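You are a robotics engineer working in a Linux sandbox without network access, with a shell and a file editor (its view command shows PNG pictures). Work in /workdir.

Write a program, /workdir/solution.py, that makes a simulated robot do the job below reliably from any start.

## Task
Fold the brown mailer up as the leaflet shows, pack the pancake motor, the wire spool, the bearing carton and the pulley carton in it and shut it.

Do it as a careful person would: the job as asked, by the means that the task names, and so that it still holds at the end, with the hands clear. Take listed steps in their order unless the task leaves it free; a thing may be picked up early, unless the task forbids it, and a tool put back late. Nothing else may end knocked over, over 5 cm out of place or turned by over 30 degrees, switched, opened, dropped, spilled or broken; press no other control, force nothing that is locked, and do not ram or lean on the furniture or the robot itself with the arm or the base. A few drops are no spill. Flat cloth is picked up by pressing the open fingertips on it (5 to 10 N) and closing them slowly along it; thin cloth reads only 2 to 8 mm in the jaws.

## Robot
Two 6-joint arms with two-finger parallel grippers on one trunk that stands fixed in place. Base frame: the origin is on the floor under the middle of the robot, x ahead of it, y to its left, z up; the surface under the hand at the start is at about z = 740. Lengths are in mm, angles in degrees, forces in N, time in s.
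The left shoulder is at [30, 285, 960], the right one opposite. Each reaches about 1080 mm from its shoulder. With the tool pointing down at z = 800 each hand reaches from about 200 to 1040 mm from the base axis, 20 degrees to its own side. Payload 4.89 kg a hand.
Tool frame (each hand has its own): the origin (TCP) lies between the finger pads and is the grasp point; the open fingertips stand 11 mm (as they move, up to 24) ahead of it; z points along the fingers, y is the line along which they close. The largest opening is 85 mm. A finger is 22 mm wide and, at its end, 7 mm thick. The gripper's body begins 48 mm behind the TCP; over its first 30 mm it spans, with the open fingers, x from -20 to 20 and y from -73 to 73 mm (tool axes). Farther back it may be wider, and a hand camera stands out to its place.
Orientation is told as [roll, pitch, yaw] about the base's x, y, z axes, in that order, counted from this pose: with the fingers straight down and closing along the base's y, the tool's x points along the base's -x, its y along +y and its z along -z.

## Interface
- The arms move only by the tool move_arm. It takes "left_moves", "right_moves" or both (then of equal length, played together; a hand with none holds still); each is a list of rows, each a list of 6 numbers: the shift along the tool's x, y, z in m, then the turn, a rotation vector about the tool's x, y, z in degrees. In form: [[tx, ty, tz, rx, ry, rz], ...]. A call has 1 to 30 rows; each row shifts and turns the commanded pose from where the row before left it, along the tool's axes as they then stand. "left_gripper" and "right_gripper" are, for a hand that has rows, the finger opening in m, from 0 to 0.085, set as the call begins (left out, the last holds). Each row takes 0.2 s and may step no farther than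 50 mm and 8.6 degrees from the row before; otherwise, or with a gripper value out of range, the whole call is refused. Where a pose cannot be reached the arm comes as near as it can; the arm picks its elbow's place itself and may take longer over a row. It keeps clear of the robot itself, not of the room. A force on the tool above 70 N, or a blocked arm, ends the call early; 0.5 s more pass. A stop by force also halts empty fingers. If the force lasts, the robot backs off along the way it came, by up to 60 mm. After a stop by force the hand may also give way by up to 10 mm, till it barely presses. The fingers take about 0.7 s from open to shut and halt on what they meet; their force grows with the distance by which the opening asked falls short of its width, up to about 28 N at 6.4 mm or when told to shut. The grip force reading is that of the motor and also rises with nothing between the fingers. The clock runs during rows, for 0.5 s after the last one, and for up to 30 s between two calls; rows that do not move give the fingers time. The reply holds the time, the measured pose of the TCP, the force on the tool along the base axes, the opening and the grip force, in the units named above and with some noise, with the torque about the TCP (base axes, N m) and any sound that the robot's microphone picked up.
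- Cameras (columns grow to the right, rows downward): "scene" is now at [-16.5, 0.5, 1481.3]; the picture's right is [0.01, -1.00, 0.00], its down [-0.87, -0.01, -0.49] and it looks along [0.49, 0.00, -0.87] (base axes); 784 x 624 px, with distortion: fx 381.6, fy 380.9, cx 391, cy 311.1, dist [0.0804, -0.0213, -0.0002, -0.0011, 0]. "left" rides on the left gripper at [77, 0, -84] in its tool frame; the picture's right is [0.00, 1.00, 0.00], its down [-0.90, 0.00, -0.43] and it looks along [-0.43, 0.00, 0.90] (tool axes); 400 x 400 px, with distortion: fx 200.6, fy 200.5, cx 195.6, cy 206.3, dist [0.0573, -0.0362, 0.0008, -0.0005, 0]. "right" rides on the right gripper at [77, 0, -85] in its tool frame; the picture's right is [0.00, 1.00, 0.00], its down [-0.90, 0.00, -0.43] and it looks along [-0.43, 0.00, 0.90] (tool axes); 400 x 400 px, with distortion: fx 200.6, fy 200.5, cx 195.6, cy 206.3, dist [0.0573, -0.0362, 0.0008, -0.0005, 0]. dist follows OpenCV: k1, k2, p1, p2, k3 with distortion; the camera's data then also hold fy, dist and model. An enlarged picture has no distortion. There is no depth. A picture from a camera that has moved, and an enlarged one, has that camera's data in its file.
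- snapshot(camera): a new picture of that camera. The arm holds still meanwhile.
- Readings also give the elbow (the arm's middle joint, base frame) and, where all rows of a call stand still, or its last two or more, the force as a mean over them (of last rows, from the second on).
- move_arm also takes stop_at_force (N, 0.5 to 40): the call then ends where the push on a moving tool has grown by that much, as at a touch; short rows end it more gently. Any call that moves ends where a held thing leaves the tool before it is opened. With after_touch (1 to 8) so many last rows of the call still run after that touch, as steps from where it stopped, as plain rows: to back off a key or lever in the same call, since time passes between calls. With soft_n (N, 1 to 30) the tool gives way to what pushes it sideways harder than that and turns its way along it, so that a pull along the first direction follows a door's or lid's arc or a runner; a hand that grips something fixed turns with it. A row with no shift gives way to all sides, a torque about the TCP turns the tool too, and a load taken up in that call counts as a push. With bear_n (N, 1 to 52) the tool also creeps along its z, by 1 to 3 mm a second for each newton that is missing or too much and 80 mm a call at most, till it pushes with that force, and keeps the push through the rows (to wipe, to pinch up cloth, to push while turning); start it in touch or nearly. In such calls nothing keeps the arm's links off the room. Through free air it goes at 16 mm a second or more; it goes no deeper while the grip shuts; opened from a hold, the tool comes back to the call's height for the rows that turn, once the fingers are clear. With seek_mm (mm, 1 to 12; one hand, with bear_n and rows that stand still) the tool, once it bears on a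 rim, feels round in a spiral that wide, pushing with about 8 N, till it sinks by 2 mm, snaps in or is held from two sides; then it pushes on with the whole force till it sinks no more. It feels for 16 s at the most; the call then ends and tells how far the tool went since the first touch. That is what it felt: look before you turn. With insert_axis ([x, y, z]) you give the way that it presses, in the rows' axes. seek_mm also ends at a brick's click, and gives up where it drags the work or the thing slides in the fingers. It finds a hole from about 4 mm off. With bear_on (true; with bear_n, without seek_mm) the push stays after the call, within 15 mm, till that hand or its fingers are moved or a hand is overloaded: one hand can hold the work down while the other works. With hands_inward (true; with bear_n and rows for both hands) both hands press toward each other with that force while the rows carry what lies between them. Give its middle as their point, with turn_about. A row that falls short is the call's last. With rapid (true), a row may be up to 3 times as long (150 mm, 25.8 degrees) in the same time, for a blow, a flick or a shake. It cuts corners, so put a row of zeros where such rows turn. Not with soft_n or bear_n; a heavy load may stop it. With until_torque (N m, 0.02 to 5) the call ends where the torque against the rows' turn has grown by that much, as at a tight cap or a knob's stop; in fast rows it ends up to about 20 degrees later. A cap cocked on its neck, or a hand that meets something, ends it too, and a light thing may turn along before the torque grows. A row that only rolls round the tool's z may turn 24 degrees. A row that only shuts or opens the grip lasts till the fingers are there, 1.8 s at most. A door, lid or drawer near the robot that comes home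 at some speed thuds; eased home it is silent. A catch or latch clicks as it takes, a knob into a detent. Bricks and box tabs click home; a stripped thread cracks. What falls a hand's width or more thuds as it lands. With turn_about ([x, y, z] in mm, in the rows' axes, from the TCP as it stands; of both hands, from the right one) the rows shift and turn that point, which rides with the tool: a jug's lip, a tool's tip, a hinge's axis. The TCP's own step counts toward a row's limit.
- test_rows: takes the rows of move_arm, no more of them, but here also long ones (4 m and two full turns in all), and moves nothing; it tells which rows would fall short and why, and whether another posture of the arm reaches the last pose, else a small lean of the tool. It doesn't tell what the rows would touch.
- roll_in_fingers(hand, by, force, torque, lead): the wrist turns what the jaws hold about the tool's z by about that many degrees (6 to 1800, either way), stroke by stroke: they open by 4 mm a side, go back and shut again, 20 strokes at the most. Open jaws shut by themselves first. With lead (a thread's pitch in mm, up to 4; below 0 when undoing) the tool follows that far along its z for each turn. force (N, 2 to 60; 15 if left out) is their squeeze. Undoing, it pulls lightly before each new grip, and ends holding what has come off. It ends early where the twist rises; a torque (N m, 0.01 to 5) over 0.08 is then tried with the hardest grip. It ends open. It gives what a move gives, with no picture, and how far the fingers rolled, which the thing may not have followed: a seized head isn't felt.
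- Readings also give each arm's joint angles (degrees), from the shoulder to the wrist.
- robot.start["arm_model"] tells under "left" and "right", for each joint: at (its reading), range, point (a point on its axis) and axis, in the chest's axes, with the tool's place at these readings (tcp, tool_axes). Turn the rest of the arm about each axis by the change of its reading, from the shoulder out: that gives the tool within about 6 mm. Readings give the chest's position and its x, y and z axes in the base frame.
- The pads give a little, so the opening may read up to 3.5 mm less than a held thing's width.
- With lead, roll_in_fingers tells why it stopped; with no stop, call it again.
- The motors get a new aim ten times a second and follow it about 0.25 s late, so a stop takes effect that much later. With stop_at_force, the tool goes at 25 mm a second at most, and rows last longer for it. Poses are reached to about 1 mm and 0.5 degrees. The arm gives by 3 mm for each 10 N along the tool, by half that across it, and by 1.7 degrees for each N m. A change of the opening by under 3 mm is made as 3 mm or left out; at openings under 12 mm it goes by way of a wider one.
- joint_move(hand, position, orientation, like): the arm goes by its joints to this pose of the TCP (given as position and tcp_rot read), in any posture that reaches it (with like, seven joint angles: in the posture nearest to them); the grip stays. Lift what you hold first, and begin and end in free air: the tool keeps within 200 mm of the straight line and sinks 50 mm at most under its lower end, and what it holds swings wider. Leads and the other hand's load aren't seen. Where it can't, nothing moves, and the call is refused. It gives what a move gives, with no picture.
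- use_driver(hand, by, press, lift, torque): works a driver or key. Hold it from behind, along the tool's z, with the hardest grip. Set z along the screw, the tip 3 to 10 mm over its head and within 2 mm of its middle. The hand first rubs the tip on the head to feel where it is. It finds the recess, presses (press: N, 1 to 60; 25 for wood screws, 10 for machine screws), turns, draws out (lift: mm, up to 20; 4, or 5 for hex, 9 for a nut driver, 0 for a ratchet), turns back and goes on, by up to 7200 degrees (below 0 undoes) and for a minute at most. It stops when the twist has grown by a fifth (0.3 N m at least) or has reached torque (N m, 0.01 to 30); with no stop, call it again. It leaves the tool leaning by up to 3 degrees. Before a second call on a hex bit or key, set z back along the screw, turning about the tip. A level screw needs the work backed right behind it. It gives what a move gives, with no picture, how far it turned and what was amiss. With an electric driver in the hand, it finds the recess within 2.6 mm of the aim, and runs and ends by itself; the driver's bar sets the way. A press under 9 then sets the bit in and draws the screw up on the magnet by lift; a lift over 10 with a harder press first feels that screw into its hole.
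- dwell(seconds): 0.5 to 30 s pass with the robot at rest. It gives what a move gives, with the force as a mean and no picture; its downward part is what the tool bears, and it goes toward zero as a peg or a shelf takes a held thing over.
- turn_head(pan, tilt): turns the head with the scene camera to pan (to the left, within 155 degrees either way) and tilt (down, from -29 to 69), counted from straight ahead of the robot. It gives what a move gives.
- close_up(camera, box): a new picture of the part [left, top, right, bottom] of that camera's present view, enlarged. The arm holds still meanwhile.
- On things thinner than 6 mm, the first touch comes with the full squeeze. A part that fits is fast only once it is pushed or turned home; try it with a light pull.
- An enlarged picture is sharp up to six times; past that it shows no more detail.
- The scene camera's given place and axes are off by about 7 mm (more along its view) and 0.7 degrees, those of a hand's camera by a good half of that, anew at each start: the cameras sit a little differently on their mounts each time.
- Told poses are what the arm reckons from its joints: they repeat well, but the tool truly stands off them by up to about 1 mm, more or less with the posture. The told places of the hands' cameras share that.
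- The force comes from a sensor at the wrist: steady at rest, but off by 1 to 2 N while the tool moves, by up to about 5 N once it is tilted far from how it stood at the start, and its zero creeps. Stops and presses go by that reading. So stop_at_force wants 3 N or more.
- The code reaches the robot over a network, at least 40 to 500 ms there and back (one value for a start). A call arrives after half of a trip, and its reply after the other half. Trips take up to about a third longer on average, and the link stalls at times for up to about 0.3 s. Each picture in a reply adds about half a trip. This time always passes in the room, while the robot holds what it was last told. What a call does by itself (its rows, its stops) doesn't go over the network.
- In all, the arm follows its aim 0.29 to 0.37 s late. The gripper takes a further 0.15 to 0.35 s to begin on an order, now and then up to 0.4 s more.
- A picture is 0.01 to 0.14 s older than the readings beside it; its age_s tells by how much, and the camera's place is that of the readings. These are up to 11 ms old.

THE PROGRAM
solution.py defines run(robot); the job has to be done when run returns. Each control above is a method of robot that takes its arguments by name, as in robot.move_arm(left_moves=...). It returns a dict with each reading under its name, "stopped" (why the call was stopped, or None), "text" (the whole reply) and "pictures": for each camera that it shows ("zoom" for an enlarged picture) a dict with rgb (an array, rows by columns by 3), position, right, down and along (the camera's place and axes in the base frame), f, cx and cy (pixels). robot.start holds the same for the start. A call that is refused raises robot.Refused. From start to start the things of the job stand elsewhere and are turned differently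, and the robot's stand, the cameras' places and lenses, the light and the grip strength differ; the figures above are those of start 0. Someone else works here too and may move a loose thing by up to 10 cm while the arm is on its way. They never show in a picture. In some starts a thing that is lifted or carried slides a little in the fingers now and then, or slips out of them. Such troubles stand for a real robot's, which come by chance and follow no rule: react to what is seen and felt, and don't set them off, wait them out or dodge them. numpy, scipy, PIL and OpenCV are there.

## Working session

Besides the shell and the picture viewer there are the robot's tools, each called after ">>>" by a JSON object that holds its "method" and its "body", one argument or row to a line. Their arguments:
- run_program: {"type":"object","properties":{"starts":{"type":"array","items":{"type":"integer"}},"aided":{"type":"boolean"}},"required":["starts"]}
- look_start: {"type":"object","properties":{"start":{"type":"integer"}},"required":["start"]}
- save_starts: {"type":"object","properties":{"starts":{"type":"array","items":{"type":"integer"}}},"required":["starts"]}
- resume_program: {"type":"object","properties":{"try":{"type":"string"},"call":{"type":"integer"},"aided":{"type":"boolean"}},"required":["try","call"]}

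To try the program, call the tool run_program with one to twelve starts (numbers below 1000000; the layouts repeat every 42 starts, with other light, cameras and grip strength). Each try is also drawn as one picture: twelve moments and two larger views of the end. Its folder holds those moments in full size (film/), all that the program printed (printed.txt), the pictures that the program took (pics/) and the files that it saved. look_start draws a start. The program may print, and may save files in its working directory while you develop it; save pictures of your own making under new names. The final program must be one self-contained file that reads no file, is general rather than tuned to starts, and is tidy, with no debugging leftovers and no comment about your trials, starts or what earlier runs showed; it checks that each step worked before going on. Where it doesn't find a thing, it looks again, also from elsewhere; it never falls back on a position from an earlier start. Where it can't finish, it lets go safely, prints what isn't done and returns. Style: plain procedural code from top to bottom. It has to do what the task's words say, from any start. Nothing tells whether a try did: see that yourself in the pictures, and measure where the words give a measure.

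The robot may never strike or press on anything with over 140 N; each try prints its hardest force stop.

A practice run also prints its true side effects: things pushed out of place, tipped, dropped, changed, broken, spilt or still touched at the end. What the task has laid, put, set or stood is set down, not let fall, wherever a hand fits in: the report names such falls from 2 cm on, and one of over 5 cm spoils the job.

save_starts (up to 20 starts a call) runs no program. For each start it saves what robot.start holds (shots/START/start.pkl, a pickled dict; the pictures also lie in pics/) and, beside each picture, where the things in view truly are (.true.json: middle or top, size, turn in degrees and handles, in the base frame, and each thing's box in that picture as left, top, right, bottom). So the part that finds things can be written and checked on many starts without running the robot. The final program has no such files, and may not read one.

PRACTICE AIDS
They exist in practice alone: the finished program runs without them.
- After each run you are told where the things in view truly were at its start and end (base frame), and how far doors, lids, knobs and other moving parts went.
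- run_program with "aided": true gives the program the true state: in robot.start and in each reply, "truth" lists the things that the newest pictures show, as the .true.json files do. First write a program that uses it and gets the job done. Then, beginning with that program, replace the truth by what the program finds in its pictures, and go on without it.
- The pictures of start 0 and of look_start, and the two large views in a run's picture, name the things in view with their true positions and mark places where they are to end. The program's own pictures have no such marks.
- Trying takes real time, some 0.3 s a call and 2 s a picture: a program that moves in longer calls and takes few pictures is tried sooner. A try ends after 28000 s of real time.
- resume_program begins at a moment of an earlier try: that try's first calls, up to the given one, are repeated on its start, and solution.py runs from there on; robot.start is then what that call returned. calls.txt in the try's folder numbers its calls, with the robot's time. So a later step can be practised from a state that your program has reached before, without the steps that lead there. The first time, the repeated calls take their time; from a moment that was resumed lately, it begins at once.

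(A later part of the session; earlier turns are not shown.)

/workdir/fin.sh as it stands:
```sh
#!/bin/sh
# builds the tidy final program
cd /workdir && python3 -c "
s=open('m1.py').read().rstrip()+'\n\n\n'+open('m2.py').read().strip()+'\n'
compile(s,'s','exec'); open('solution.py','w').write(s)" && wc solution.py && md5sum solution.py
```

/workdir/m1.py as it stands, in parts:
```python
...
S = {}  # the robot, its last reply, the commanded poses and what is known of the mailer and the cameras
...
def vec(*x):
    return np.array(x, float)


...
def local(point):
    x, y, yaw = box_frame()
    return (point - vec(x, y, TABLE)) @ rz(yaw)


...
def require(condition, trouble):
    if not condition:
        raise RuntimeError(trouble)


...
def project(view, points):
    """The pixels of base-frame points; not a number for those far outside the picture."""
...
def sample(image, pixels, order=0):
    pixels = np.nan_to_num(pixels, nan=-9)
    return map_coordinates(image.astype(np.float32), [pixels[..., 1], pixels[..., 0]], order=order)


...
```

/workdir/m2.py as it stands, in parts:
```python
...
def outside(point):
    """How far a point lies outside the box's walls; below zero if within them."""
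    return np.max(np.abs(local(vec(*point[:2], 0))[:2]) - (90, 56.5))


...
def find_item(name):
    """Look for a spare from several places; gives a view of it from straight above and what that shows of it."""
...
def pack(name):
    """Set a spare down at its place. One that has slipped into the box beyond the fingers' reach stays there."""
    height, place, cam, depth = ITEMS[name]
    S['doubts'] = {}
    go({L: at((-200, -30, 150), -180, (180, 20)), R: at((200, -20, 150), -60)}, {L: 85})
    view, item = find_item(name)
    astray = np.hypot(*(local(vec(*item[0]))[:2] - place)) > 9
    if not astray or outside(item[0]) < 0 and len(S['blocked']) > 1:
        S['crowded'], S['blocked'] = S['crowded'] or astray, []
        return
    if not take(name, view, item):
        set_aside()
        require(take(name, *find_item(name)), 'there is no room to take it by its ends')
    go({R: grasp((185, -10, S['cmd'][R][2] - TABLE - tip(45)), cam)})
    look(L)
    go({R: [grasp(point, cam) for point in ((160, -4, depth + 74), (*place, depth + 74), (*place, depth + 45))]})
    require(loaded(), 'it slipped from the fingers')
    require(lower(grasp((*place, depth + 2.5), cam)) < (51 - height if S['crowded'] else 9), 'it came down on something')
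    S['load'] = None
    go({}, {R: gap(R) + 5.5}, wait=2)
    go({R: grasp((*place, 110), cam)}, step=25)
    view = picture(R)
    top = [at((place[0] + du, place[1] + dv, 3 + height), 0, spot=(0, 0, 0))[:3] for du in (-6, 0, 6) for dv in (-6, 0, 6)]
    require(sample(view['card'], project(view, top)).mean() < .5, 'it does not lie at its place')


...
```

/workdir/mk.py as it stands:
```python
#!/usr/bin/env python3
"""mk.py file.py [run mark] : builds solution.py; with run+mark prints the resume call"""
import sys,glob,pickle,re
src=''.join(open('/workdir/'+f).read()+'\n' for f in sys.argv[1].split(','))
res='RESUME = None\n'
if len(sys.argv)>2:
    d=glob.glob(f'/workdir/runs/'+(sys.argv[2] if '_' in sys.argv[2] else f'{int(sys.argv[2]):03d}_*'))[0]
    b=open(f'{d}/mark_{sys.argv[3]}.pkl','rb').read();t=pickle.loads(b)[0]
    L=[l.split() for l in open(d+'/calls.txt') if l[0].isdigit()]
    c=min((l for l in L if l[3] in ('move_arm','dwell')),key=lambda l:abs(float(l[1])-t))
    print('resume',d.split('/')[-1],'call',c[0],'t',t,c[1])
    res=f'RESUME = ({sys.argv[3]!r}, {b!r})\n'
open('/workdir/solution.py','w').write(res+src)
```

View /workdir/runs/047_start16/film.png

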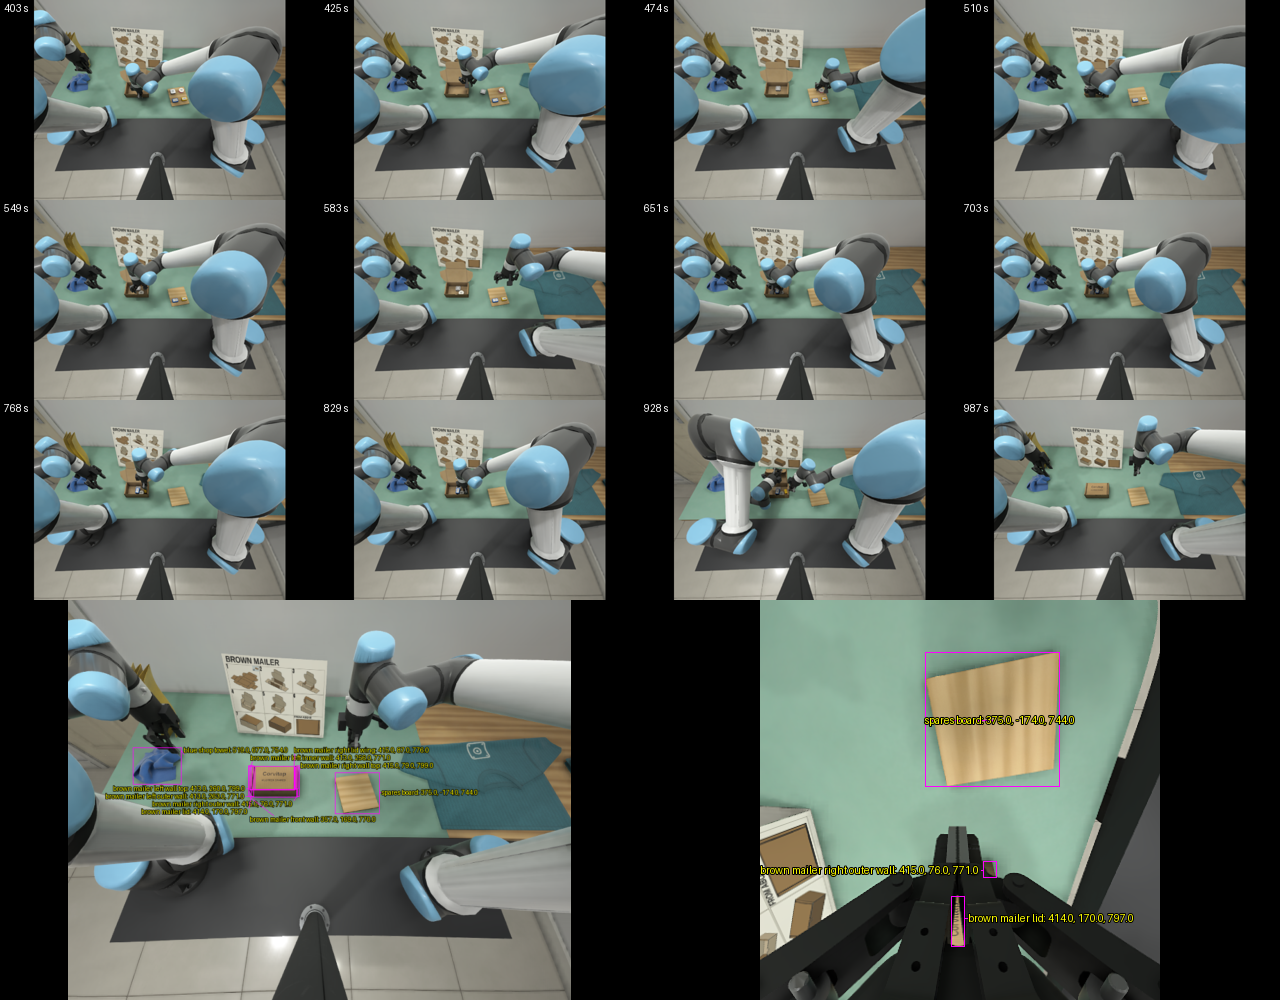

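```bash
cd /workdir && ls runs/046_start16 runs/045_start24 | head -40; cat runs/045_start24/printed.txt; grep -n -i "left the tool\|thud" runs/045_start2[34]/calls.txt | cut -c1-260 | head; grep -n -i "left the tool\|thud" runs/043_start13/moves.txt | cut -c1-420 | head -5; tail -5 runs/045_start24/calls.txt | cut -c1-200
```

```text
runs/045_start24:
calls.txt
film
film.png
pics
printed.txt
solution.py

runs/046_start16:
calls.txt
film
film.png
log.txt
looks.pkl
mark_bc.pkl
mark_bc2.pkl
mark_bc3.pkl
mark_let.pkl
mark_let2.pkl
mark_let3.pkl
mark_let4.pkl
mark_let5.pkl
mark_pc.pkl
mark_pc2.pkl
mark_pm.pkl
mark_pm2.pkl
mark_resume.pkl
mark_see.pkl
mark_see2.pkl
mark_see3.pkl
mark_see4.pkl
mark_see5.pkl
mark_wingL.pkl
mark_ws.pkl
mark_ws2.pkl
moves.txt
pics
printed.txt
solution.py
Trying to pack the pulley carton: it slipped from the fingers.
The mailer is folded, packed and shut.
13:41.4 slide move |l[-125.5  169.6   72.4] F[ 0.   0.1 -0.8] o79.9 |r[124.5 169.8  72.5] F[ 0.2 -0.2 -0.5] o80.2   ['stopped in row 3 (left hand): the held thing left the tool; the commanded pose is now the measured one']
140:345.3 rollR move |l[-43.6   2.2   5.3] F[-0.3 -0.1  3.2] o0.0 |r[80.9  0.1 17.1] F[-1.1 -0.8  1.7] o26.5 RI=58 RO=90 RT=99 RBE=90 RFE=90 LFE=92 LBE=89 back=86 front=90  ['stopped in row 3 (right hand): the held thing left the tool; the commanded pose is now the measured one']
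176:423.4 rollL move |l[-80.7  -0.1  15.8] F[ 0.1  0.6 -0.3] o27.5 |r[44.5  0.4  5.6] F[ 0.5 -0.5  2.3] o0.0 LI=57 LO=90 LT=99 LBE=90 LFE=91 RI=87 RO=90 RT=92 RBE=90 RFE=90  ['stopped in row 3 (left hand): the held thing left the tool; the commanded pose is now the measured one']
234:545.9 pm move |l[-204.4  -30.4  162.5] F[ 0.8 -0.3 -0.2] o85.3 |r[249.7 -20.6  53. ] F[-0.9 -0.3 -0.2] o29.9 RT=92 RO=90 LT=94 RFE=90 RI=87 RBE=90 LO=90 LFE=90 PM[282.3 -19.9  24. ]y-68t0 WS[ 6.1 22.6 12. ]y-89t0 BC[  6.3 -21.4  12. ]y-90t0 PC[ 388.8 -112.4   19. ]y-89t0 ['stopped in row 6 (right hand): the held thing left the tool; the commanded pose is now the measured one']
364 673.3 s snapshot
365 675.1 s move_arm
366 676.7 s move_arm
367 677.7 s move_arm
368 680.0 s move_arm
```

```bash
cd /workdir && python3 - <<'E'
s=open('m2.py').read()
a="""    astray = np.hypot(*(local(vec(*item[0]))[:2] - place)) > 9
    if not astray or outside(item[0]) < 0 and len(S['blocked']) > 1:
        S['crowded'], S['blocked'] = S['crowded'] or astray, []
        return
"""
b="""    if outside(item[0]) < 0 and len(S['blocked']) > 1:
        print(f'The {name} stays where it fell in the box.')
        S['crowded'], S['blocked'] = True, []
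        return
"""
assert a in s; s=s.replace(a,b)
a="""    require(sample(view['card'], project(view, top)).mean() < .5, 'it does not lie at its place')
"""
b="""    if sample(view['card'], project(view, top)).mean() > .5:
        _, (frame, _, _) = find_item(name)
        require(np.hypot(*(local(vec(*frame))[:2] - place)) < 9, 'it does not lie at its place')
"""
assert a in s; s=s.replace(a,b)
open('m2.py','w').write(s)
E
./mk.py m1.py,m2.py,dev.py; python3 mock.py 5 2>&1 | tail -8; ./fin.sh; cp solution.py tmp/final_v2.py
```

```text
   MOCK tuck 1015 {'left cam~left wing': -5}
   MOCK shut 1050 {'left body~tuck': 1}
   MOCK shut 1052 {'left body~tuck': -4}
   MOCK shut 1053 {'left finger~tuck': -14}
   MOCK shut 1055 {'left body~tuck': -6}
   MOCK shut 1057 {'left finger~lid': -11, 'left finger~tuck': -5}
The mailer is folded, packed and shut.
total time 607 calls 274
 1135  7272 51500 solution.py
d1d30c1236c0ac418c93c39621acd91b  solution.py
```

>>> {"method": "run_program", "body": {
  "starts": [25,26,27,28,29]
}}

```text
start 25: the program ran to its end; ended at 630 s after 348 calls; force stops 0; side effects: none; picture: runs/048_start25/film.png
truly, at the start (base frame, mm): brown mailer middle [374.0, 139.0, 741.0], turned -112.0 degrees; pancake motor middle [406.0, -156.0, 764.0], turned -93.0 degrees; brown mailer inside top [378.0, 138.0, 743.0], turned -112.0 degrees; wire spool middle [402.0, -232.0, 758.0], turned -93.0 degrees; bearing carton middle [322.0, -151.0, 758.0], turned -93.0 degrees; pulley carton middle [318.0, -227.0, 759.0], turned -93.0 degrees; mailer leaflet middle [748.0, 168.0, 873.0], turned -86.0 degrees; brown mailer left lid wing middle [571.0, 170.0, 741.0], turned to 0.0 degrees (shut 90.0, open 0.0); brown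 mailer tuck flap middle [605.0, 44.0, 741.0], turned to -0.0 degrees (shut 90.0, open 0.0); brown mailer lid middle [531.0, 75.0, 741.0], turned to -0.0 degrees (shut 90.0, open 0.0); spares board middle [362.0, -192.0, 744.0], turned -93.0 degrees; brown mailer left back ear middle [496.0, 213.0, 741.0], turned to 0.0 degrees (shut 90.0, open 0.0); brown mailer back wall middle [454.0, 107.0, 741.0], turned to -0.0 degrees (shut 90.0, open 0.0); brown mailer right lid wing middle [493.0, -21.0, 741.0], turned to 0.0 degrees (shut 90.0, open 0.0); brown mailer left outer wall middle [421.0, 252.0, 741.0], turned to -0.0 degrees (shut 90.0, open 0.0); brown mailer left wall top middle [433.0, 282.0, 741.0], turned to 0.0 degrees (shut 90.0, open 0.0)
truly, at the end (base frame, mm): brown mailer middle [416.0, 172.0, 741.0], turned -91.0 degrees; spares board middle [362.0, -192.0, 744.0], turned -93.0 degrees; brown mailer left wall top middle [417.0, 263.0, 799.0], turned to 92.4 degrees (shut 90.0, open 0.0); brown mailer right wall top middle [415.0, 82.0, 799.0], turned to 92.2 degrees (shut 90.0, open 0.0); brown mailer left outer wall middle [417.0, 266.0, 771.0], turned to 89.5 degrees (shut 90.0, open 0.0); brown mailer left lid wing middle [417.0, 254.0, 776.0], turned to 90.4 degrees (shut 90.0, open 0.0); brown mailer left inner wall middle [417.0, 259.0, 771.0], turned to 86.9 degrees (shut 90.0, open 0.0); brown mailer right outer wall middle [415.0, 79.0, 771.0], turned to 89.5 degrees (shut 90.0, open 0.0); brown mailer right inner wall middle [415.0, 86.0, 771.0], turned to 87.1 degrees (shut 90.0, open 0.0); brown mailer right lid wing middle [415.0, 92.0, 776.0], turned to 93.1 degrees (shut 90.0, open 0.0); blue shop towel middle [519.0, 677.0, 754.0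], its own corners [[542.0, 669.0, 741.0], [575.0, 736.0, 743.0], [553.0, 696.0, 761.0], [436.0, 594.0, 741.0]], 29% lying open; brown mailer lid middle [416.0, 172.0, 797.0], turned to 91.2 degrees (shut 90.0, open 0.0); brown mailer back wall middle [472.0, 172.0, 771.0], turned to 91.2 degrees (shut 90.0, open 0.0); brown mailer tuck flap middle [362.0, 173.0, 769.0], turned to 88.4 degrees (shut 90.0, open 0.0); brown mailer front wall middle [359.0, 173.0, 770.0], turned to 89.2 degrees (shut 90.0, open 0.0); mailer leaflet middle [748.0, 168.0, 873.0], turned -86.0 degrees
truly, parts that move: brown mailer left lid wing turns from 90 (shut) to 0 (open) degrees: 0 at the start, 0 to 153.8 on the way, 90.4 at the end; brown mailer tuck flap turns from 90 (shut) to 0 (open) degrees: -0 at the start, -10.7 to 115.9 on the way, 88.4 at the end; brown mailer lid turns from 90 (shut) to 0 (open) degrees: -0 at the start, -74.9 to 91.2 on the way, 91.2 at the end; brown mailer left back ear turns from 90 (shut) to 0 (open) degrees: 0 at the start, -78.8 to 151.5 on the way, 89.5 at the end; brown mailer back wall turns from 90 (shut) to 0 (open) degrees: -0 at the start, -0 to 162.1 on the way, 91.2 at the end; brown mailer right lid wing turns from 90 (shut) to 0 (open) degrees: 0 at the start, 0 to 158.2 on the way, 93.1 at the end; brown mailer left outer wall turns from 90 (shut) to 0 (open) degrees: -0 at the start, -0 to 90.4 on the way, 89.5 at the end; brown mailer left wall top turns from 90 (shut) to 0 (open) degrees: 0 at the start, 0 to 99.4 on the way, 92.4 at the end
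The mailer is folded, packed and shut.

start 26: the program ran to its end; ended at 741 s after 367 calls; force stops 1, the hardest at 70 N; side effects: none; picture: runs/048_start26/film.png
truly, at the start (base frame, mm): brown mailer middle [384.0, 98.0, 741.0], turned -117.0 degrees; pancake motor middle [368.0, -141.0, 764.0], turned -56.0 degrees; brown mailer inside top [387.0, 96.0, 743.0], turned -117.0 degrees; wire spool middle [410.0, -204.0, 758.0], turned -56.0 degrees; bearing carton middle [298.0, -187.0, 758.0], turned -56.0 degrees; pulley carton middle [340.0, -251.0, 759.0], turned -56.0 degrees; mailer leaflet middle [774.0, 186.0, 873.0], turned -82.0 degrees; brown mailer left lid wing middle [582.0, 113.0, 741.0], turned to 0.0 degrees (shut 90.0, open 0.0); brown mailer lid middle [535.0, 21.0, 741.0], turned to -0.0 degrees (shut 90.0, open 0.0); brown mailer left back ear middle [511.0, 162.0, 741.0], turned to 0.0 degrees (shut 90.0, open 0.0); brown mailer tuck flap middle [607.0, -15.0, 741.0], turned to -0.0 degrees (shut 90.0, open 0.0); brown mailer back wall middle [460.0, 59.0, 741.0], turned to -0.0 degrees (shut 90.0, open 0.0); brown mailer left outer wall middle [439.0, 207.0, 741.0], turned to -0.0 degrees (shut 90.0, open 0.0); brown mailer left wall top middle [453.0, 236.0, 741.0], turned to 0.0 degrees (shut 90.0, open 0.0); brown mailer left inner wall middle [468.0, 264.0, 741.0], turned to 0.0 degrees (shut 90.0, open 0.0); brown mailer right lid wing middle [489.0, -71.0, 741.0], turned to 0.0 degrees (shut 90.0, open 0.0)
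truly, at the end (base frame, mm): brown mailer middle [417.0, 170.0, 741.0], turned -91.0 degrees; spares board middle [354.0, -196.0, 744.0], turned -56.0 degrees; brown mailer left wall top middle [419.0, 260.0, 799.0], turned to 92.7 degrees (shut 90.0, open 0.0); brown mailer right wall top middle [415.0, 80.0, 799.0], turned to 92.6 degrees (shut 90.0, open 0.0); brown mailer left outer wall middle [419.0, 263.0, 771.0], turned to 89.5 degrees (shut 90.0, open 0.0); brown mailer left lid wing middle [419.0, 252.0, 776.0], turned to 89.2 degrees (shut 90.0, open 0.0); brown mailer left inner wall middle [419.0, 256.0, 771.0], turned to 86.6 degrees (shut 90.0, open 0.0); brown mailer right outer wall middle [415.0, 76.0, 771.0], turned to 89.5 degrees (shut 90.0, open 0.0); brown mailer right inner wall middle [415.0, 83.0, 771.0], turned to 86.7 degrees (shut 90.0, open 0.0); brown mailer right lid wing middle [416.0, 89.0, 776.0], turned to 93.6 degrees (shut 90.0, open 0.0); blue shop towel middle [520.0, 677.0, 754.0], its own corners [[543.0, 669.0, 741.0], [576.0, 736.0, 743.0], [553.0, 695.0, 761.0], [436.0, 594.0, 741.0]], 29% lying open; brown mailer lid middle [417.0, 170.0, 797.0], turned to 91.3 degrees (shut 90.0, open 0.0); brown mailer back wall middle [473.0, 169.0, 771.0], turned to 91.1 degrees (shut 90.0, open 0.0); brown mailer tuck flap middle [363.0, 171.0, 769.0], turned to 88.3 degrees (shut 90.0, open 0.0); brown mailer front wall middle [360.0, 171.0, 770.0], turned to 89.3 degrees (shut 90.0, open 0.0); mailer leaflet middle [774.0, 186.0, 873.0], turned -82.0 degrees
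truly, parts that move: brown mailer left lid wing turns from 90 (shut) to 0 (open) degrees: 0 at the start, 0 to 151.6 on the way, 89.2 at the end; brown mailer lid turns from 90 (shut) to 0 (open) degrees: -0 at the start, -74 to 91.3 on the way, 91.3 at the end; brown mailer left back ear turns from 90 (shut) to 0 (open) degrees: 0 at the start, -78.8 to 152.7 on the way, 89.5 at the end; brown mailer tuck flap turns from 90 (shut) to 0 (open) degrees: -0 at the start, -10.6 to 115.2 on the way, 88.3 at the end; brown mailer back wall turns from 90 (shut) to 0 (open) degrees: -0 at the start, -0 to 162.1 on the way, 91.1 at the end; brown mailer left outer wall turns from 90 (shut) to 0 (open) degrees: -0 at the start, -0 to 90.5 on the way, 89.5 at the end; brown mailer left wall top turns from 90 (shut) to 0 (open) degrees: 0 at the start, 0 to 99.4 on the way, 92.7 at the end; brown mailer left inner wall turns from 90 (shut) to 0 (open) degrees: 0 at the start, 0 to 109.1 on the way, 86.6 at the end
Trying to roll the left side wall in: a hand met something.
The mailer is folded, packed and shut.

start 27: the program ran to its end; ended at 703 s after 343 calls; force stops 0; side effects: none; picture: runs/048_start27/film.png
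truly, at the start (base frame, mm): brown mailer middle [367.0, 217.0, 741.0], turned -59.0 degrees; pancake motor middle [407.0, -160.0, 764.0], turned -105.0 degrees; brown mailer inside top [370.0, 219.0, 743.0], turned -59.0 degrees; wire spool middle [388.0, -233.0, 758.0], turned -105.0 degrees; bearing carton middle [326.0, -138.0, 758.0], turned -105.0 degrees; pulley carton middle [307.0, -212.0, 759.0], turned -105.0 degrees; brown mailer right lid wing middle [566.0, 216.0, 741.0], turned to 0.0 degrees (shut 90.0, open 0.0); brown mailer right back ear middle [498.0, 162.0, 741.0], turned to 0.0 degrees (shut 90.0, open 0.0); brown mailer back wall middle [440.0, 261.0, 741.0], turned to -0.0 degrees (shut 90.0, open 0.0); brown mailer lid middle [512.0, 304.0, 741.0], turned to -0.0 degrees (shut 90.0, open 0.0); brown mailer right outer wall middle [430.0, 112.0, 741.0], turned to -0.0 degrees (shut 90.0, open 0.0); brown mailer right wall top middle [446.0, 84.0, 741.0], turned to 0.0 degrees (shut 90.0, open 0.0); brown mailer tuck flap middle [581.0, 345.0, 741.0], turned to -0.0 degrees (shut 90.0, open 0.0); mailer leaflet middle [784.0, 187.0, 873.0], turned -80.0 degrees; brown mailer right inner wall middle [463.0, 57.0, 741.0], turned to 0.0 degrees (shut 90.0, open 0.0); brown mailer left lid wing middle [460.0, 393.0, 741.0], turned to 0.0 degrees (shut 90.0, open 0.0)
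truly, at the end (base frame, mm): brown mailer middle [419.0, 176.0, 741.0], turned -92.0 degrees; spares board middle [357.0, -186.0, 744.0], turned -105.0 degrees; brown mailer left wall top middle [422.0, 266.0, 799.0], turned to 92.8 degrees (shut 90.0, open 0.0); brown mailer right wall top middle [416.0, 86.0, 800.0], turned to 89.8 degrees (shut 90.0, open 0.0); brown mailer left outer wall middle [423.0, 269.0, 771.0], turned to 89.5 degrees (shut 90.0, open 0.0); brown mailer left lid wing middle [422.0, 257.0, 776.0], turned to 92.4 degrees (shut 90.0, open 0.0); brown mailer left inner wall middle [422.0, 262.0, 771.0], turned to 86.5 degrees (shut 90.0, open 0.0); brown mailer right outer wall middle [416.0, 82.0, 771.0], turned to 89.5 degrees (shut 90.0, open 0.0); brown mailer right inner wall middle [416.0, 90.0, 771.0], turned to 89.5 degrees (shut 90.0, open 0.0); brown mailer right lid wing middle [417.0, 95.0, 776.0], turned to 93.3 degrees (shut 90.0, open 0.0); blue shop towel middle [520.0, 677.0, 754.0], its own corners [[543.0, 669.0, 741.0], [576.0, 736.0, 743.0], [553.0, 695.0, 761.0], [436.0, 594.0, 741.0]], 29% lying open; brown mailer lid middle [420.0, 176.0, 797.0], turned to 91.2 degrees (shut 90.0, open 0.0); brown mailer back wall middle [475.0, 174.0, 771.0], turned to 91.1 degrees (shut 90.0, open 0.0); brown mailer front wall middle [362.0, 178.0, 770.0], turned to 89.3 degrees (shut 90.0, open 0.0)
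truly, parts that move: brown mailer right lid wing turns from 90 (shut) to 0 (open) degrees: 0 at the start, 0 to 158.1 on the way, 93.3 at the end; brown mailer right back ear turns from 90 (shut) to 0 (open) degrees: 0 at the start, -78.9 to 152.7 on the way, 89.5 at the end; brown mailer back wall turns from 90 (shut) to 0 (open) degrees: -0 at the start, -0 to 162.1 on the way, 91.1 at the end; brown mailer lid turns from 90 (shut) to 0 (open) degrees: -0 at the start, -74.1 to 91.3 on the way, 91.2 at the end; brown mailer right outer wall turns from 90 (shut) to 0 (open) degrees: -0 at the start, -0 to 90.5 on the way, 89.5 at the end; brown mailer right wall top turns from 90 (shut) to 0 (open) degrees: 0 at the start, 0 to 98.7 on the way, 89.8 at the end; brown mailer tuck flap turns from 90 (shut) to 0 (open) degrees: -0 at the start, -9.3 to 116 on the way, 88.3 at the end; brown mailer right inner wall turns from 90 (shut) to 0 (open) degrees: 0 at the start, 0 to 110.7 on the way, 89.5 at the end
The mailer is folded, packed and shut.

start 28: the program ran to its end; ended at 697 s after 367 calls; force stops 0; side effects: none; picture: runs/048_start28/film.png
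truly, at the start (base frame, mm): brown mailer middle [339.0, 201.0, 741.0], turned -95.0 degrees; pancake motor middle [421.0, -152.0, 764.0], turned -98.0 degrees; brown mailer inside top [343.0, 201.0, 743.0], turned -95.0 degrees; wire spool middle [410.0, -227.0, 758.0], turned -98.0 degrees; bearing carton middle [337.0, -141.0, 758.0], turned -98.0 degrees; pulley carton middle [327.0, -216.0, 759.0], turned -98.0 degrees; spares board middle [374.0, -184.0, 744.0], turned -98.0 degrees; brown mailer lid middle [507.0, 185.0, 741.0], turned to -0.0 degrees (shut 90.0, open 0.0); brown mailer tuck flap middle [587.0, 178.0, 741.0], turned to -0.0 degrees (shut 90.0, open 0.0); brown mailer right lid wing middle [499.0, 82.0, 741.0], turned to 0.0 degrees (shut 90.0, open 0.0); brown mailer back wall middle [424.0, 193.0, 741.0], turned to -0.0 degrees (shut 90.0, open 0.0); brown mailer left lid wing middle [518.0, 288.0, 741.0], turned to 0.0 degrees (shut 90.0, open 0.0); mailer leaflet middle [784.0, 185.0, 873.0], turned -92.0 degrees; brown mailer right back ear middle [412.0, 79.0, 741.0], turned to 0.0 degrees (shut 90.0, open 0.0); brown mailer left back ear middle [433.0, 308.0, 741.0], turned to 0.0 degrees (shut 90.0, open 0.0); brown mailer right outer wall middle [327.0, 79.0, 741.0], turned to -0.0 degrees (shut 90.0, open 0.0)
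truly, at the end (base frame, mm): brown mailer middle [418.0, 171.0, 741.0], turned -91.0 degrees; spares board middle [374.0, -184.0, 744.0], turned -98.0 degrees; brown mailer left wall top middle [419.0, 261.0, 799.0], turned to 93.0 degrees (shut 90.0, open 0.0); brown mailer right wall top middle [416.0, 81.0, 799.0], turned to 92.0 degrees (shut 90.0, open 0.0); brown mailer left outer wall middle [419.0, 265.0, 771.0], turned to 89.5 degrees (shut 90.0, open 0.0); brown mailer left lid wing middle [420.0, 253.0, 776.0], turned to 88.9 degrees (shut 90.0, open 0.0); brown mailer left inner wall middle [419.0, 257.0, 771.0], turned to 86.3 degrees (shut 90.0, open 0.0); brown mailer right outer wall middle [416.0, 78.0, 771.0], turned to 89.5 degrees (shut 90.0, open 0.0); brown mailer right inner wall middle [416.0, 85.0, 771.0], turned to 87.3 degrees (shut 90.0, open 0.0); brown mailer right lid wing middle [417.0, 91.0, 776.0], turned to 94.2 degrees (shut 90.0, open 0.0); blue shop towel middle [520.0, 677.0, 754.0], its own corners [[543.0, 669.0, 741.0], [576.0, 736.0, 743.0], [553.0, 695.0, 761.0], [436.0, 594.0, 741.0]], 29% lying open; brown mailer lid middle [418.0, 171.0, 797.0], turned to 91.3 degrees (shut 90.0, open 0.0); brown mailer back wall middle [474.0, 170.0, 771.0], turned to 91.1 degrees (shut 90.0, open 0.0); brown mailer tuck flap middle [364.0, 172.0, 769.0], turned to 88.3 degrees (shut 90.0, open 0.0); brown mailer front wall middle [361.0, 172.0, 770.0], turned to 89.3 degrees (shut 90.0, open 0.0)
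truly, parts that move: brown mailer lid turns from 90 (shut) to 0 (open) degrees: -0 at the start, -74.8 to 91.3 on the way, 91.3 at the end; brown mailer tuck flap turns from 90 (shut) to 0 (open) degrees: -0 at the start, -11.4 to 115 on the way, 88.3 at the end; brown mailer right lid wing turns from 90 (shut) to 0 (open) degrees: 0 at the start, 0 to 159.7 on the way, 94.2 at the end; brown mailer back wall turns from 90 (shut) to 0 (open) degrees: -0 at the start, -0 to 162.2 on the way, 91.1 at the end; brown mailer left lid wing turns from 90 (shut) to 0 (open) degrees: 0 at the start, 0 to 151 on the way, 88.9 at the end; brown mailer right back ear turns from 90 (shut) to 0 (open) degrees: 0 at the start, -78.8 to 153.8 on the way, 89.5 at the end; brown mailer left back ear turns from 90 (shut) to 0 (open) degrees: 0 at the start, -78.8 to 149 on the way, 89.5 at the end; brown mailer right outer wall turns from 90 (shut) to 0 (open) degrees: -0 at the start, -0 to 90.5 on the way, 89.5 at the end
Trying to pack the bearing carton: it is no longer where it was.
The mailer is folded, packed and shut.

start 29: the program ran to its end; ended at 807 s after 391 calls; force stops 0; side effects: none; picture: runs/048_start29/film.png
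truly, at the start (base frame, mm): brown mailer middle [312.0, 167.0, 741.0], turned -103.0 degrees; pancake motor middle [393.0, -107.0, 764.0], turned -62.0 degrees; brown mailer inside top [316.0, 166.0, 743.0], turned -103.0 degrees; wire spool middle [429.0, -174.0, 758.0], turned -62.0 degrees; bearing carton middle [319.0, -147.0, 758.0], turned -62.0 degrees; pulley carton middle [354.0, -214.0, 759.0], turned -62.0 degrees; mailer leaflet middle [786.0, 193.0, 873.0], turned -83.0 degrees; brown mailer left lid wing middle [501.0, 228.0, 741.0], turned to 0.0 degrees (shut 90.0, open 0.0); brown mailer tuck flap middle [555.0, 110.0, 741.0], turned to -0.0 degrees (shut 90.0, open 0.0); brown mailer lid middle [477.0, 128.0, 741.0], turned to -0.0 degrees (shut 90.0, open 0.0); brown mailer left back ear middle [420.0, 259.0, 741.0], turned to 0.0 degrees (shut 90.0, open 0.0); spares board middle [374.0, -161.0, 744.0], turned -62.0 degrees; brown mailer back wall middle [395.0, 147.0, 741.0], turned to -0.0 degrees (shut 90.0, open 0.0); brown mailer left inner wall middle [355.0, 348.0, 741.0], turned to 0.0 degrees (shut 90.0, open 0.0); brown mailer left wall top middle [347.0, 317.0, 741.0], turned to 0.0 degrees (shut 90.0, open 0.0); brown mailer right lid wing middle [454.0, 27.0, 741.0], turned to 0.0 degrees (shut 90.0, open 0.0)
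truly, at the end (base frame, mm): brown mailer middle [415.0, 172.0, 741.0], turned -92.0 degrees; spares board middle [374.0, -161.0, 744.0], turned -62.0 degrees; brown mailer left wall top middle [418.0, 263.0, 800.0], turned to 89.8 degrees (shut 90.0, open 0.0); brown mailer right wall top middle [412.0, 82.0, 799.0], turned to 92.0 degrees (shut 90.0, open 0.0); brown mailer left outer wall middle [418.0, 266.0, 771.0], turned to 89.5 degrees (shut 90.0, open 0.0); brown mailer left lid wing middle [418.0, 254.0, 776.0], turned to 90.8 degrees (shut 90.0, open 0.0); brown mailer left inner wall middle [418.0, 259.0, 771.0], turned to 89.4 degrees (shut 90.0, open 0.0); brown mailer right outer wall middle [412.0, 79.0, 771.0], turned to 89.5 degrees (shut 90.0, open 0.0); brown mailer right inner wall middle [413.0, 86.0, 771.0], turned to 87.3 degrees (shut 90.0, open 0.0); brown mailer right lid wing middle [413.0, 92.0, 776.0], turned to 93.7 degrees (shut 90.0, open 0.0); blue shop towel middle [520.0, 677.0, 754.0], its own corners [[543.0, 669.0, 741.0], [576.0, 736.0, 743.0], [553.0, 695.0, 761.0], [436.0, 594.0, 741.0]], 29% lying open; brown mailer lid middle [416.0, 172.0, 797.0], turned to 91.3 degrees (shut 90.0, open 0.0); brown mailer back wall middle [471.0, 171.0, 771.0], turned to 91.1 degrees (shut 90.0, open 0.0); brown mailer tuck flap middle [361.0, 174.0, 769.0], turned to 88.2 degrees (shut 90.0, open 0.0); brown mailer front wall middle [358.0, 174.0, 770.0], turned to 89.3 degrees (shut 90.0, open 0.0); mailer leaflet middle [786.0, 193.0, 873.0], turned -83.0 degrees
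truly, parts that move: brown mailer left lid wing turns from 90 (shut) to 0 (open) degrees: 0 at the start, 0 to 154 on the way, 90.8 at the end; brown mailer tuck flap turns from 90 (shut) to 0 (open) degrees: -0 at the start, -11 to 115.5 on the way, 88.2 at the end; brown mailer lid turns from 90 (shut) to 0 (open) degrees: -0 at the start, -73.4 to 91.4 on the way, 91.3 at the end; brown mailer left back ear turns from 90 (shut) to 0 (open) degrees: 0 at the start, -78.9 to 154.2 on the way, 89.5 at the end; brown mailer back wall turns from 90 (shut) to 0 (open) degrees: -0 at the start, -0 to 162.2 on the way, 91.1 at the end; brown mailer left inner wall turns from 90 (shut) to 0 (open) degrees: 0 at the start, 0 to 108.4 on the way, 89.4 at the end; brown mailer left wall top turns from 90 (shut) to 0 (open) degrees: 0 at the start, 0 to 99.4 on the way, 89.8 at the end; brown mailer right lid wing turns from 90 (shut) to 0 (open) degrees: 0 at the start, 0 to 158.8 on the way, 93.7 at the end
Trying to pack the wire spool: the fingers missed it.
Trying to pack the wire spool: it slipped from the fingers.
The mailer is folded, packed and shut.
```

```bash
cd /workdir; head -3 runs/048_start26/calls.txt; ls runs/048_start26/pics | wc -l; ls runs/048_start26/pics | sed -n 1,400p | grep png | tr '\n' ' ' | cut -c1-1500; cat sheet.py; ls runs/048_start26/film
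```

```text
1 0.1 s snapshot
2 4.8 s move_arm
3 5.0 s snapshot
116
000_left.png 000_right.png 000_scene.png 001_scene.png 003_left.png 006_left.png 008_left.png 014_right.png 016_right.png 019_right.png 024_left.png 031_right.png 060_right.png 062_right.png 071_right.png 073_right.png 081_left.png 122_right.png 124_right.png 133_right.png 136_right.png 153_left.png 157_left.png 173_right.png 189_right.png 204_right.png 212_right.png 232_left.png 246_right.png 251_right.png 268_left.png 277_right.png 285_right.png 288_right.png 290_right.png 292_right.png 298_left.png 304_right.png 307_right.png 309_right.png 311_right.png 318_left.png 323_right.png 326_right.png 328_right.png 330_right.png 337_left.png 342_right.png 345_right.png 347_right.png 349_right.png 355_left.png 361_right.png 373_left.png 387_right.png 389_right.png 405_left.png 414_left.png 
import sys,glob,os
from PIL import Image,ImageDraw
# usage: sheet.py run [first last] -> tmp/s.png
run=sys.argv[1]
d=sorted(glob.glob(f'/workdir/runs/{int(run):03d}_*'))[0] if run.isdigit() else run
fs=[f for f in sorted(glob.glob(d+'/pics/*.png')) if not os.path.basename(f).startswith('000')]
if len(sys.argv)>2: fs=eval('fs['+sys.argv[2]+']') if ':' in sys.argv[2] else [fs[int(i)] for i in sys.argv[2].split(',')]
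cols=int(sys.argv[3]) if len(sys.argv)>3 else 3
w=1260//cols if len(fs)>1 else 784;h=int(w*.8)
cols=min(cols,len(fs))
W=Image.new('RGB',(w*cols,h*((len(fs)+cols-1)//cols)))
for i,f in enumerate(fs):
    im=Image.open(f).convert('RGB');k=min(w/im.width,h/im.height);im=im.resize((int(im.width*k),int(im.height*k)),Image.LANCZOS).point(lambda v:min(255,int(255*(v/255)**.75)))
    ImageDraw.Draw(im).text((3,3),os.path.basename(f),fill=(255,255,0));W.paste(im,((i%cols)*w,(i//cols)*h))
W.save('/workdir/tmp/s.png');print(len(fs))
00_0s.png
01_34s.png
02_55s.png
03_91s.png
04_130s.png
05_187s.png
06_235s.png
07_328s.png
08_455s.png
09_592s.png
10_662s.png
11_741s.png
```

View /workdir/runs/048_start26/film.png

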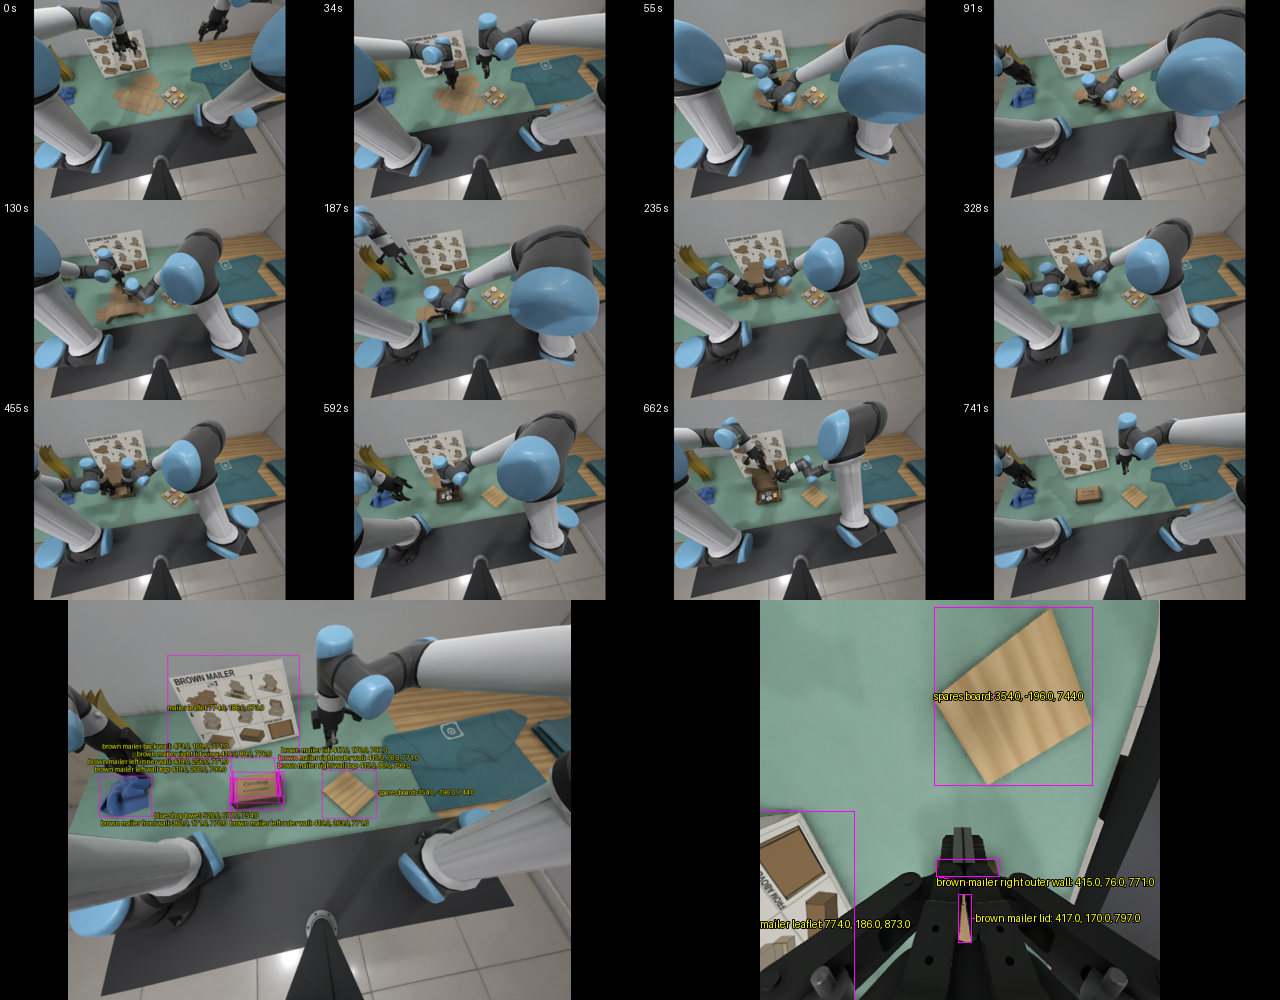

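```bash
cd /workdir && sed -n 228,272p runs/048_start26/calls.txt | tr '\n' ';'; echo; python3 - <<'E'
from PIL import Image,ImageDraw
import glob
def sheet(fs,out,w=400,cols=4):
    W=Image.new('RGB',(w*cols,w*((len(fs)+cols-1)//cols)))
    for i,f in enumerate(fs):
        im=Image.open(f).convert('RGB').resize((w,w)); ImageDraw.Draw(im).text((3,3),f.split('runs/')[1],fill=(255,255,0)); W.paste(im,((i%cols)*w,(i//cols)*w))
    W.save(out)
d='runs/048_start26/pics/'
fs=[d+'232_left.png',d+'246_right.png',d+'251_right.png',d+'268_left.png']
sheet(fs,'tmp/s.png',330)
E
ls runs/048_start29/pics | grep png | tr '\n' ' '; grep -n "rollL" runs/044_start16/moves.txt | cut -c1-200
```

```text
228 463.6 s move_arm;229 465.4 s move_arm;230 467.1 s move_arm;231 468.5 s move_arm;232 471.6 s move_arm;233 474.0 s move_arm;234 474.2 s snapshot;235 476.0 s move_arm;236 478.3 s move_arm;237 479.5 s move_arm;238 481.4 s move_arm;239 483.6 s move_arm;240 485.1 s move_arm;241 485.4 s snapshot;242 488.1 s move_arm;243 490.1 s move_arm;244 490.3 s snapshot;245 492.4 s move_arm;246 492.7 s snapshot;247 494.4 s move_arm;248 494.6 s snapshot;249 496.5 s move_arm;250 499.4 s move_arm;251 501.5 s move_arm;252 502.7 s move_arm;253 504.6 s move_arm;254 504.9 s snapshot;255 507.2 s move_arm;256 509.8 s move_arm;257 511.8 s move_arm;258 513.5 s move_arm;259 513.8 s snapshot;260 515.9 s move_arm;261 517.8 s move_arm;262 518.0 s snapshot;263 520.0 s move_arm;264 520.2 s snapshot;265 521.9 s move_arm;266 522.2 s snapshot;267 524.3 s move_arm;268 527.3 s move_arm;269 529.3 s move_arm;270 530.4 s move_arm;271 532.4 s move_arm;272 532.6 s snapshot;
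000_left.png 000_right.png 000_scene.png 001_scene.png 003_left.png 006_left.png 009_left.png 014_right.png 016_right.png 019_right.png 021_right.png 028_right.png 033_left.png 039_right.png 067_right.png 070_right.png 078_right.png 081_right.png 088_left.png 130_right.png 132_right.png 140_right.png 144_right.png 160_left.png 165_left.png 180_right.png 194_right.png 208_right.png 215_right.png 235_left.png 248_left.png 258_right.png 265_right.png 269_right.png 271_right.png 273_right.png 279_left.png 285_right.png 288_right.png 290_right.png 292_right.png 303_right.png 308_right.png 310_right.png 312_right.png 319_left.png 327_right.png 332_right.png 335_right.png 342_left.png 347_right.png 350_right.png 353_right.png 355_right.png 361_left.png 366_right.png 369_right.png 372_right.png 374_right.png 380_left.png 385_right.png 397_left.png 411_right.png 413_right.png 429_left.png 439_left.png 172:360.9 rollL move |l[-163.8    1.3   61.1] F[1.8 0.8 1.4] o39.5 |r[45.1  2.5  4.9] F[ 6.9 -5.1 35.8] o0.0 RI=87 RO=90 RT=92 RFE=90 RBE=90 LI=10 LT=33 front=88 back=88 LO=50  
173:363.2 rollL move |l[-83.7   1.3  60.8] F[0.  0.7 2.7] o39.9 |r[45.1  2.6  4.9] F[ 5.4 -4.4 35.1] o0.0 LT=40 RI=87 LI=12 RO=90 LO=90 RT=92 RFE=90 RBE=90 LFE=91 LBE=90  
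174:365.9 rollL move |l[-73.8   1.2  30.2] F[-1.  -0.7  5.5] o40.2 |r[45.   2.6  4.9] F[ 5.3 -4.1 35.2] o0.0 LT=99 LI=32 LO=90 RI=87 LFE=91 LBE=90 RO=90 RT=92 RFE=90 RBE=90  
175:367.8 rollL move |l[-80.4   0.9  15.5] F[-0.3 -0.3  4.1] o27.3 |r[44.9  2.7  4.9] F[ 5.4 -4.2 35.2] o0.0 LI=57 LO=90 LT=99 LFE=90 LBE=90 RI=87 RO=90 RT=92 RFE=90 RBE=90  
176:368.7 rollL move |l[-80.5   0.9  15.1] F[ 0.1 -0.8  3.7] o27.3 |r[44.9  2.7  5.1] F[ 1.   0.6 18.1] o0.0 LI=58 LO=90 LT=99 LFE=90 LBE=90 RI=87 RO=90 RT=92 RFE=90 RBE=90  
177:370.2 rollL move |l[-82.6   0.7  16.4] F[ 2.6 -2.5  1.4] o23.4 |r[44.9  2.7  5.1] F[ 1.   0.8 18. ] o0.0 LI=65 LO=89 LT=96 LFE=89 LBE=89 RI=87 RO=90 RT=92 RFE=90 RBE=90  
178:371.9 rollL move |l[-87.1   1.3  18.3] F[-0.8 -0.4  0.5] o16.8 |r[44.4  2.4  5. ] F[ 0.5  0.3 17.7] o0.0 LI=94 LO=89 LT=76 LFE=90 LBE=90 RI=87 RO=90 RT=92 RFE=90 RBE=90  
179:374.0 rollL move |l[-90.2   1.2  21.2] F[ 0.  0. -4.] o9.1 |r[44.4  2.4  5.3] F[ 0.9 -0.3 18.6] o0.0 LI=110 LO=90 LT=70 LFE=90 LBE=90 RI=87 RO=90 RT=92 RFE=90 RBE=90  
180:375.5 rollL move |l[-90.4   1.5  16.5] F[-3.1 -7.  28.3] o9.1 |r[44.3  2.4  5. ] F[ 0.1  1.4 16.5] o0.0 LI=99 LO=90 LT=81 LFE=90 LBE=90 RI=87 RO=90 RT=92 RFE=90 RBE=90  ['heard: click, click']
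181:377.8 rollL move |l[-90.4   1.5  17.3] F[ 0.3 -0.9  0.6] o30.4 |r[44.4  2.4  5. ] F[ 0.8 -0.  17.8] o0.0 LI=98 LO=90 LT=81 LFE=90 LBE=90 RI=87 RO=90 RT=92 RFE=90 RBE=90  
182:379.5 rollL move |l[-129.6    1.   139. ] F[-0.  -0.3  0.5] o30.4 |r[44.4  2.4  5. ] F[ 1.1  0.1 17.6] o0.0 RI=87 RO=90 RT=92 RFE=90 RBE=90 front=89 back=89 LT=81 lid=-39  
183:381.4 rollL move |l[-87.3   1.   68.9] F[-0.2 -0.1  1.5] o0.0 |r[44.3  1.9  5. ] F[ 0.7 -0.  18. ] o0.0 LT=81 RI=87 RO=90 RT=92 RFE=90 RBE=90 LI=98 LO=90 LFE=90 LBE=90  
184:383.9 rollL move |l[-86.7   1.7  59.3] F[ 1.8 -8.  32.4] o0.0 |r[44.3  1.9  5. ] F[-0.2  1.6 16.9] o0.0 LT=95 RI=87 RO=90 RT=92 RFE=90 RBE=90 LI=86 LO=90 LBE=90 LFE=90  
185:385.4 rollL move |l[-129.2    1.5  138.5] F[ 0.6 -0.2  0. ] o0.0 |r[44.3  1.9  5. ] F[ 0.9  0.4 17.7] o0.0 RI=87 RO=90 RT=92 RFE=90 RBE=90 front=89 back=89 LT=94 lid=-39  
```

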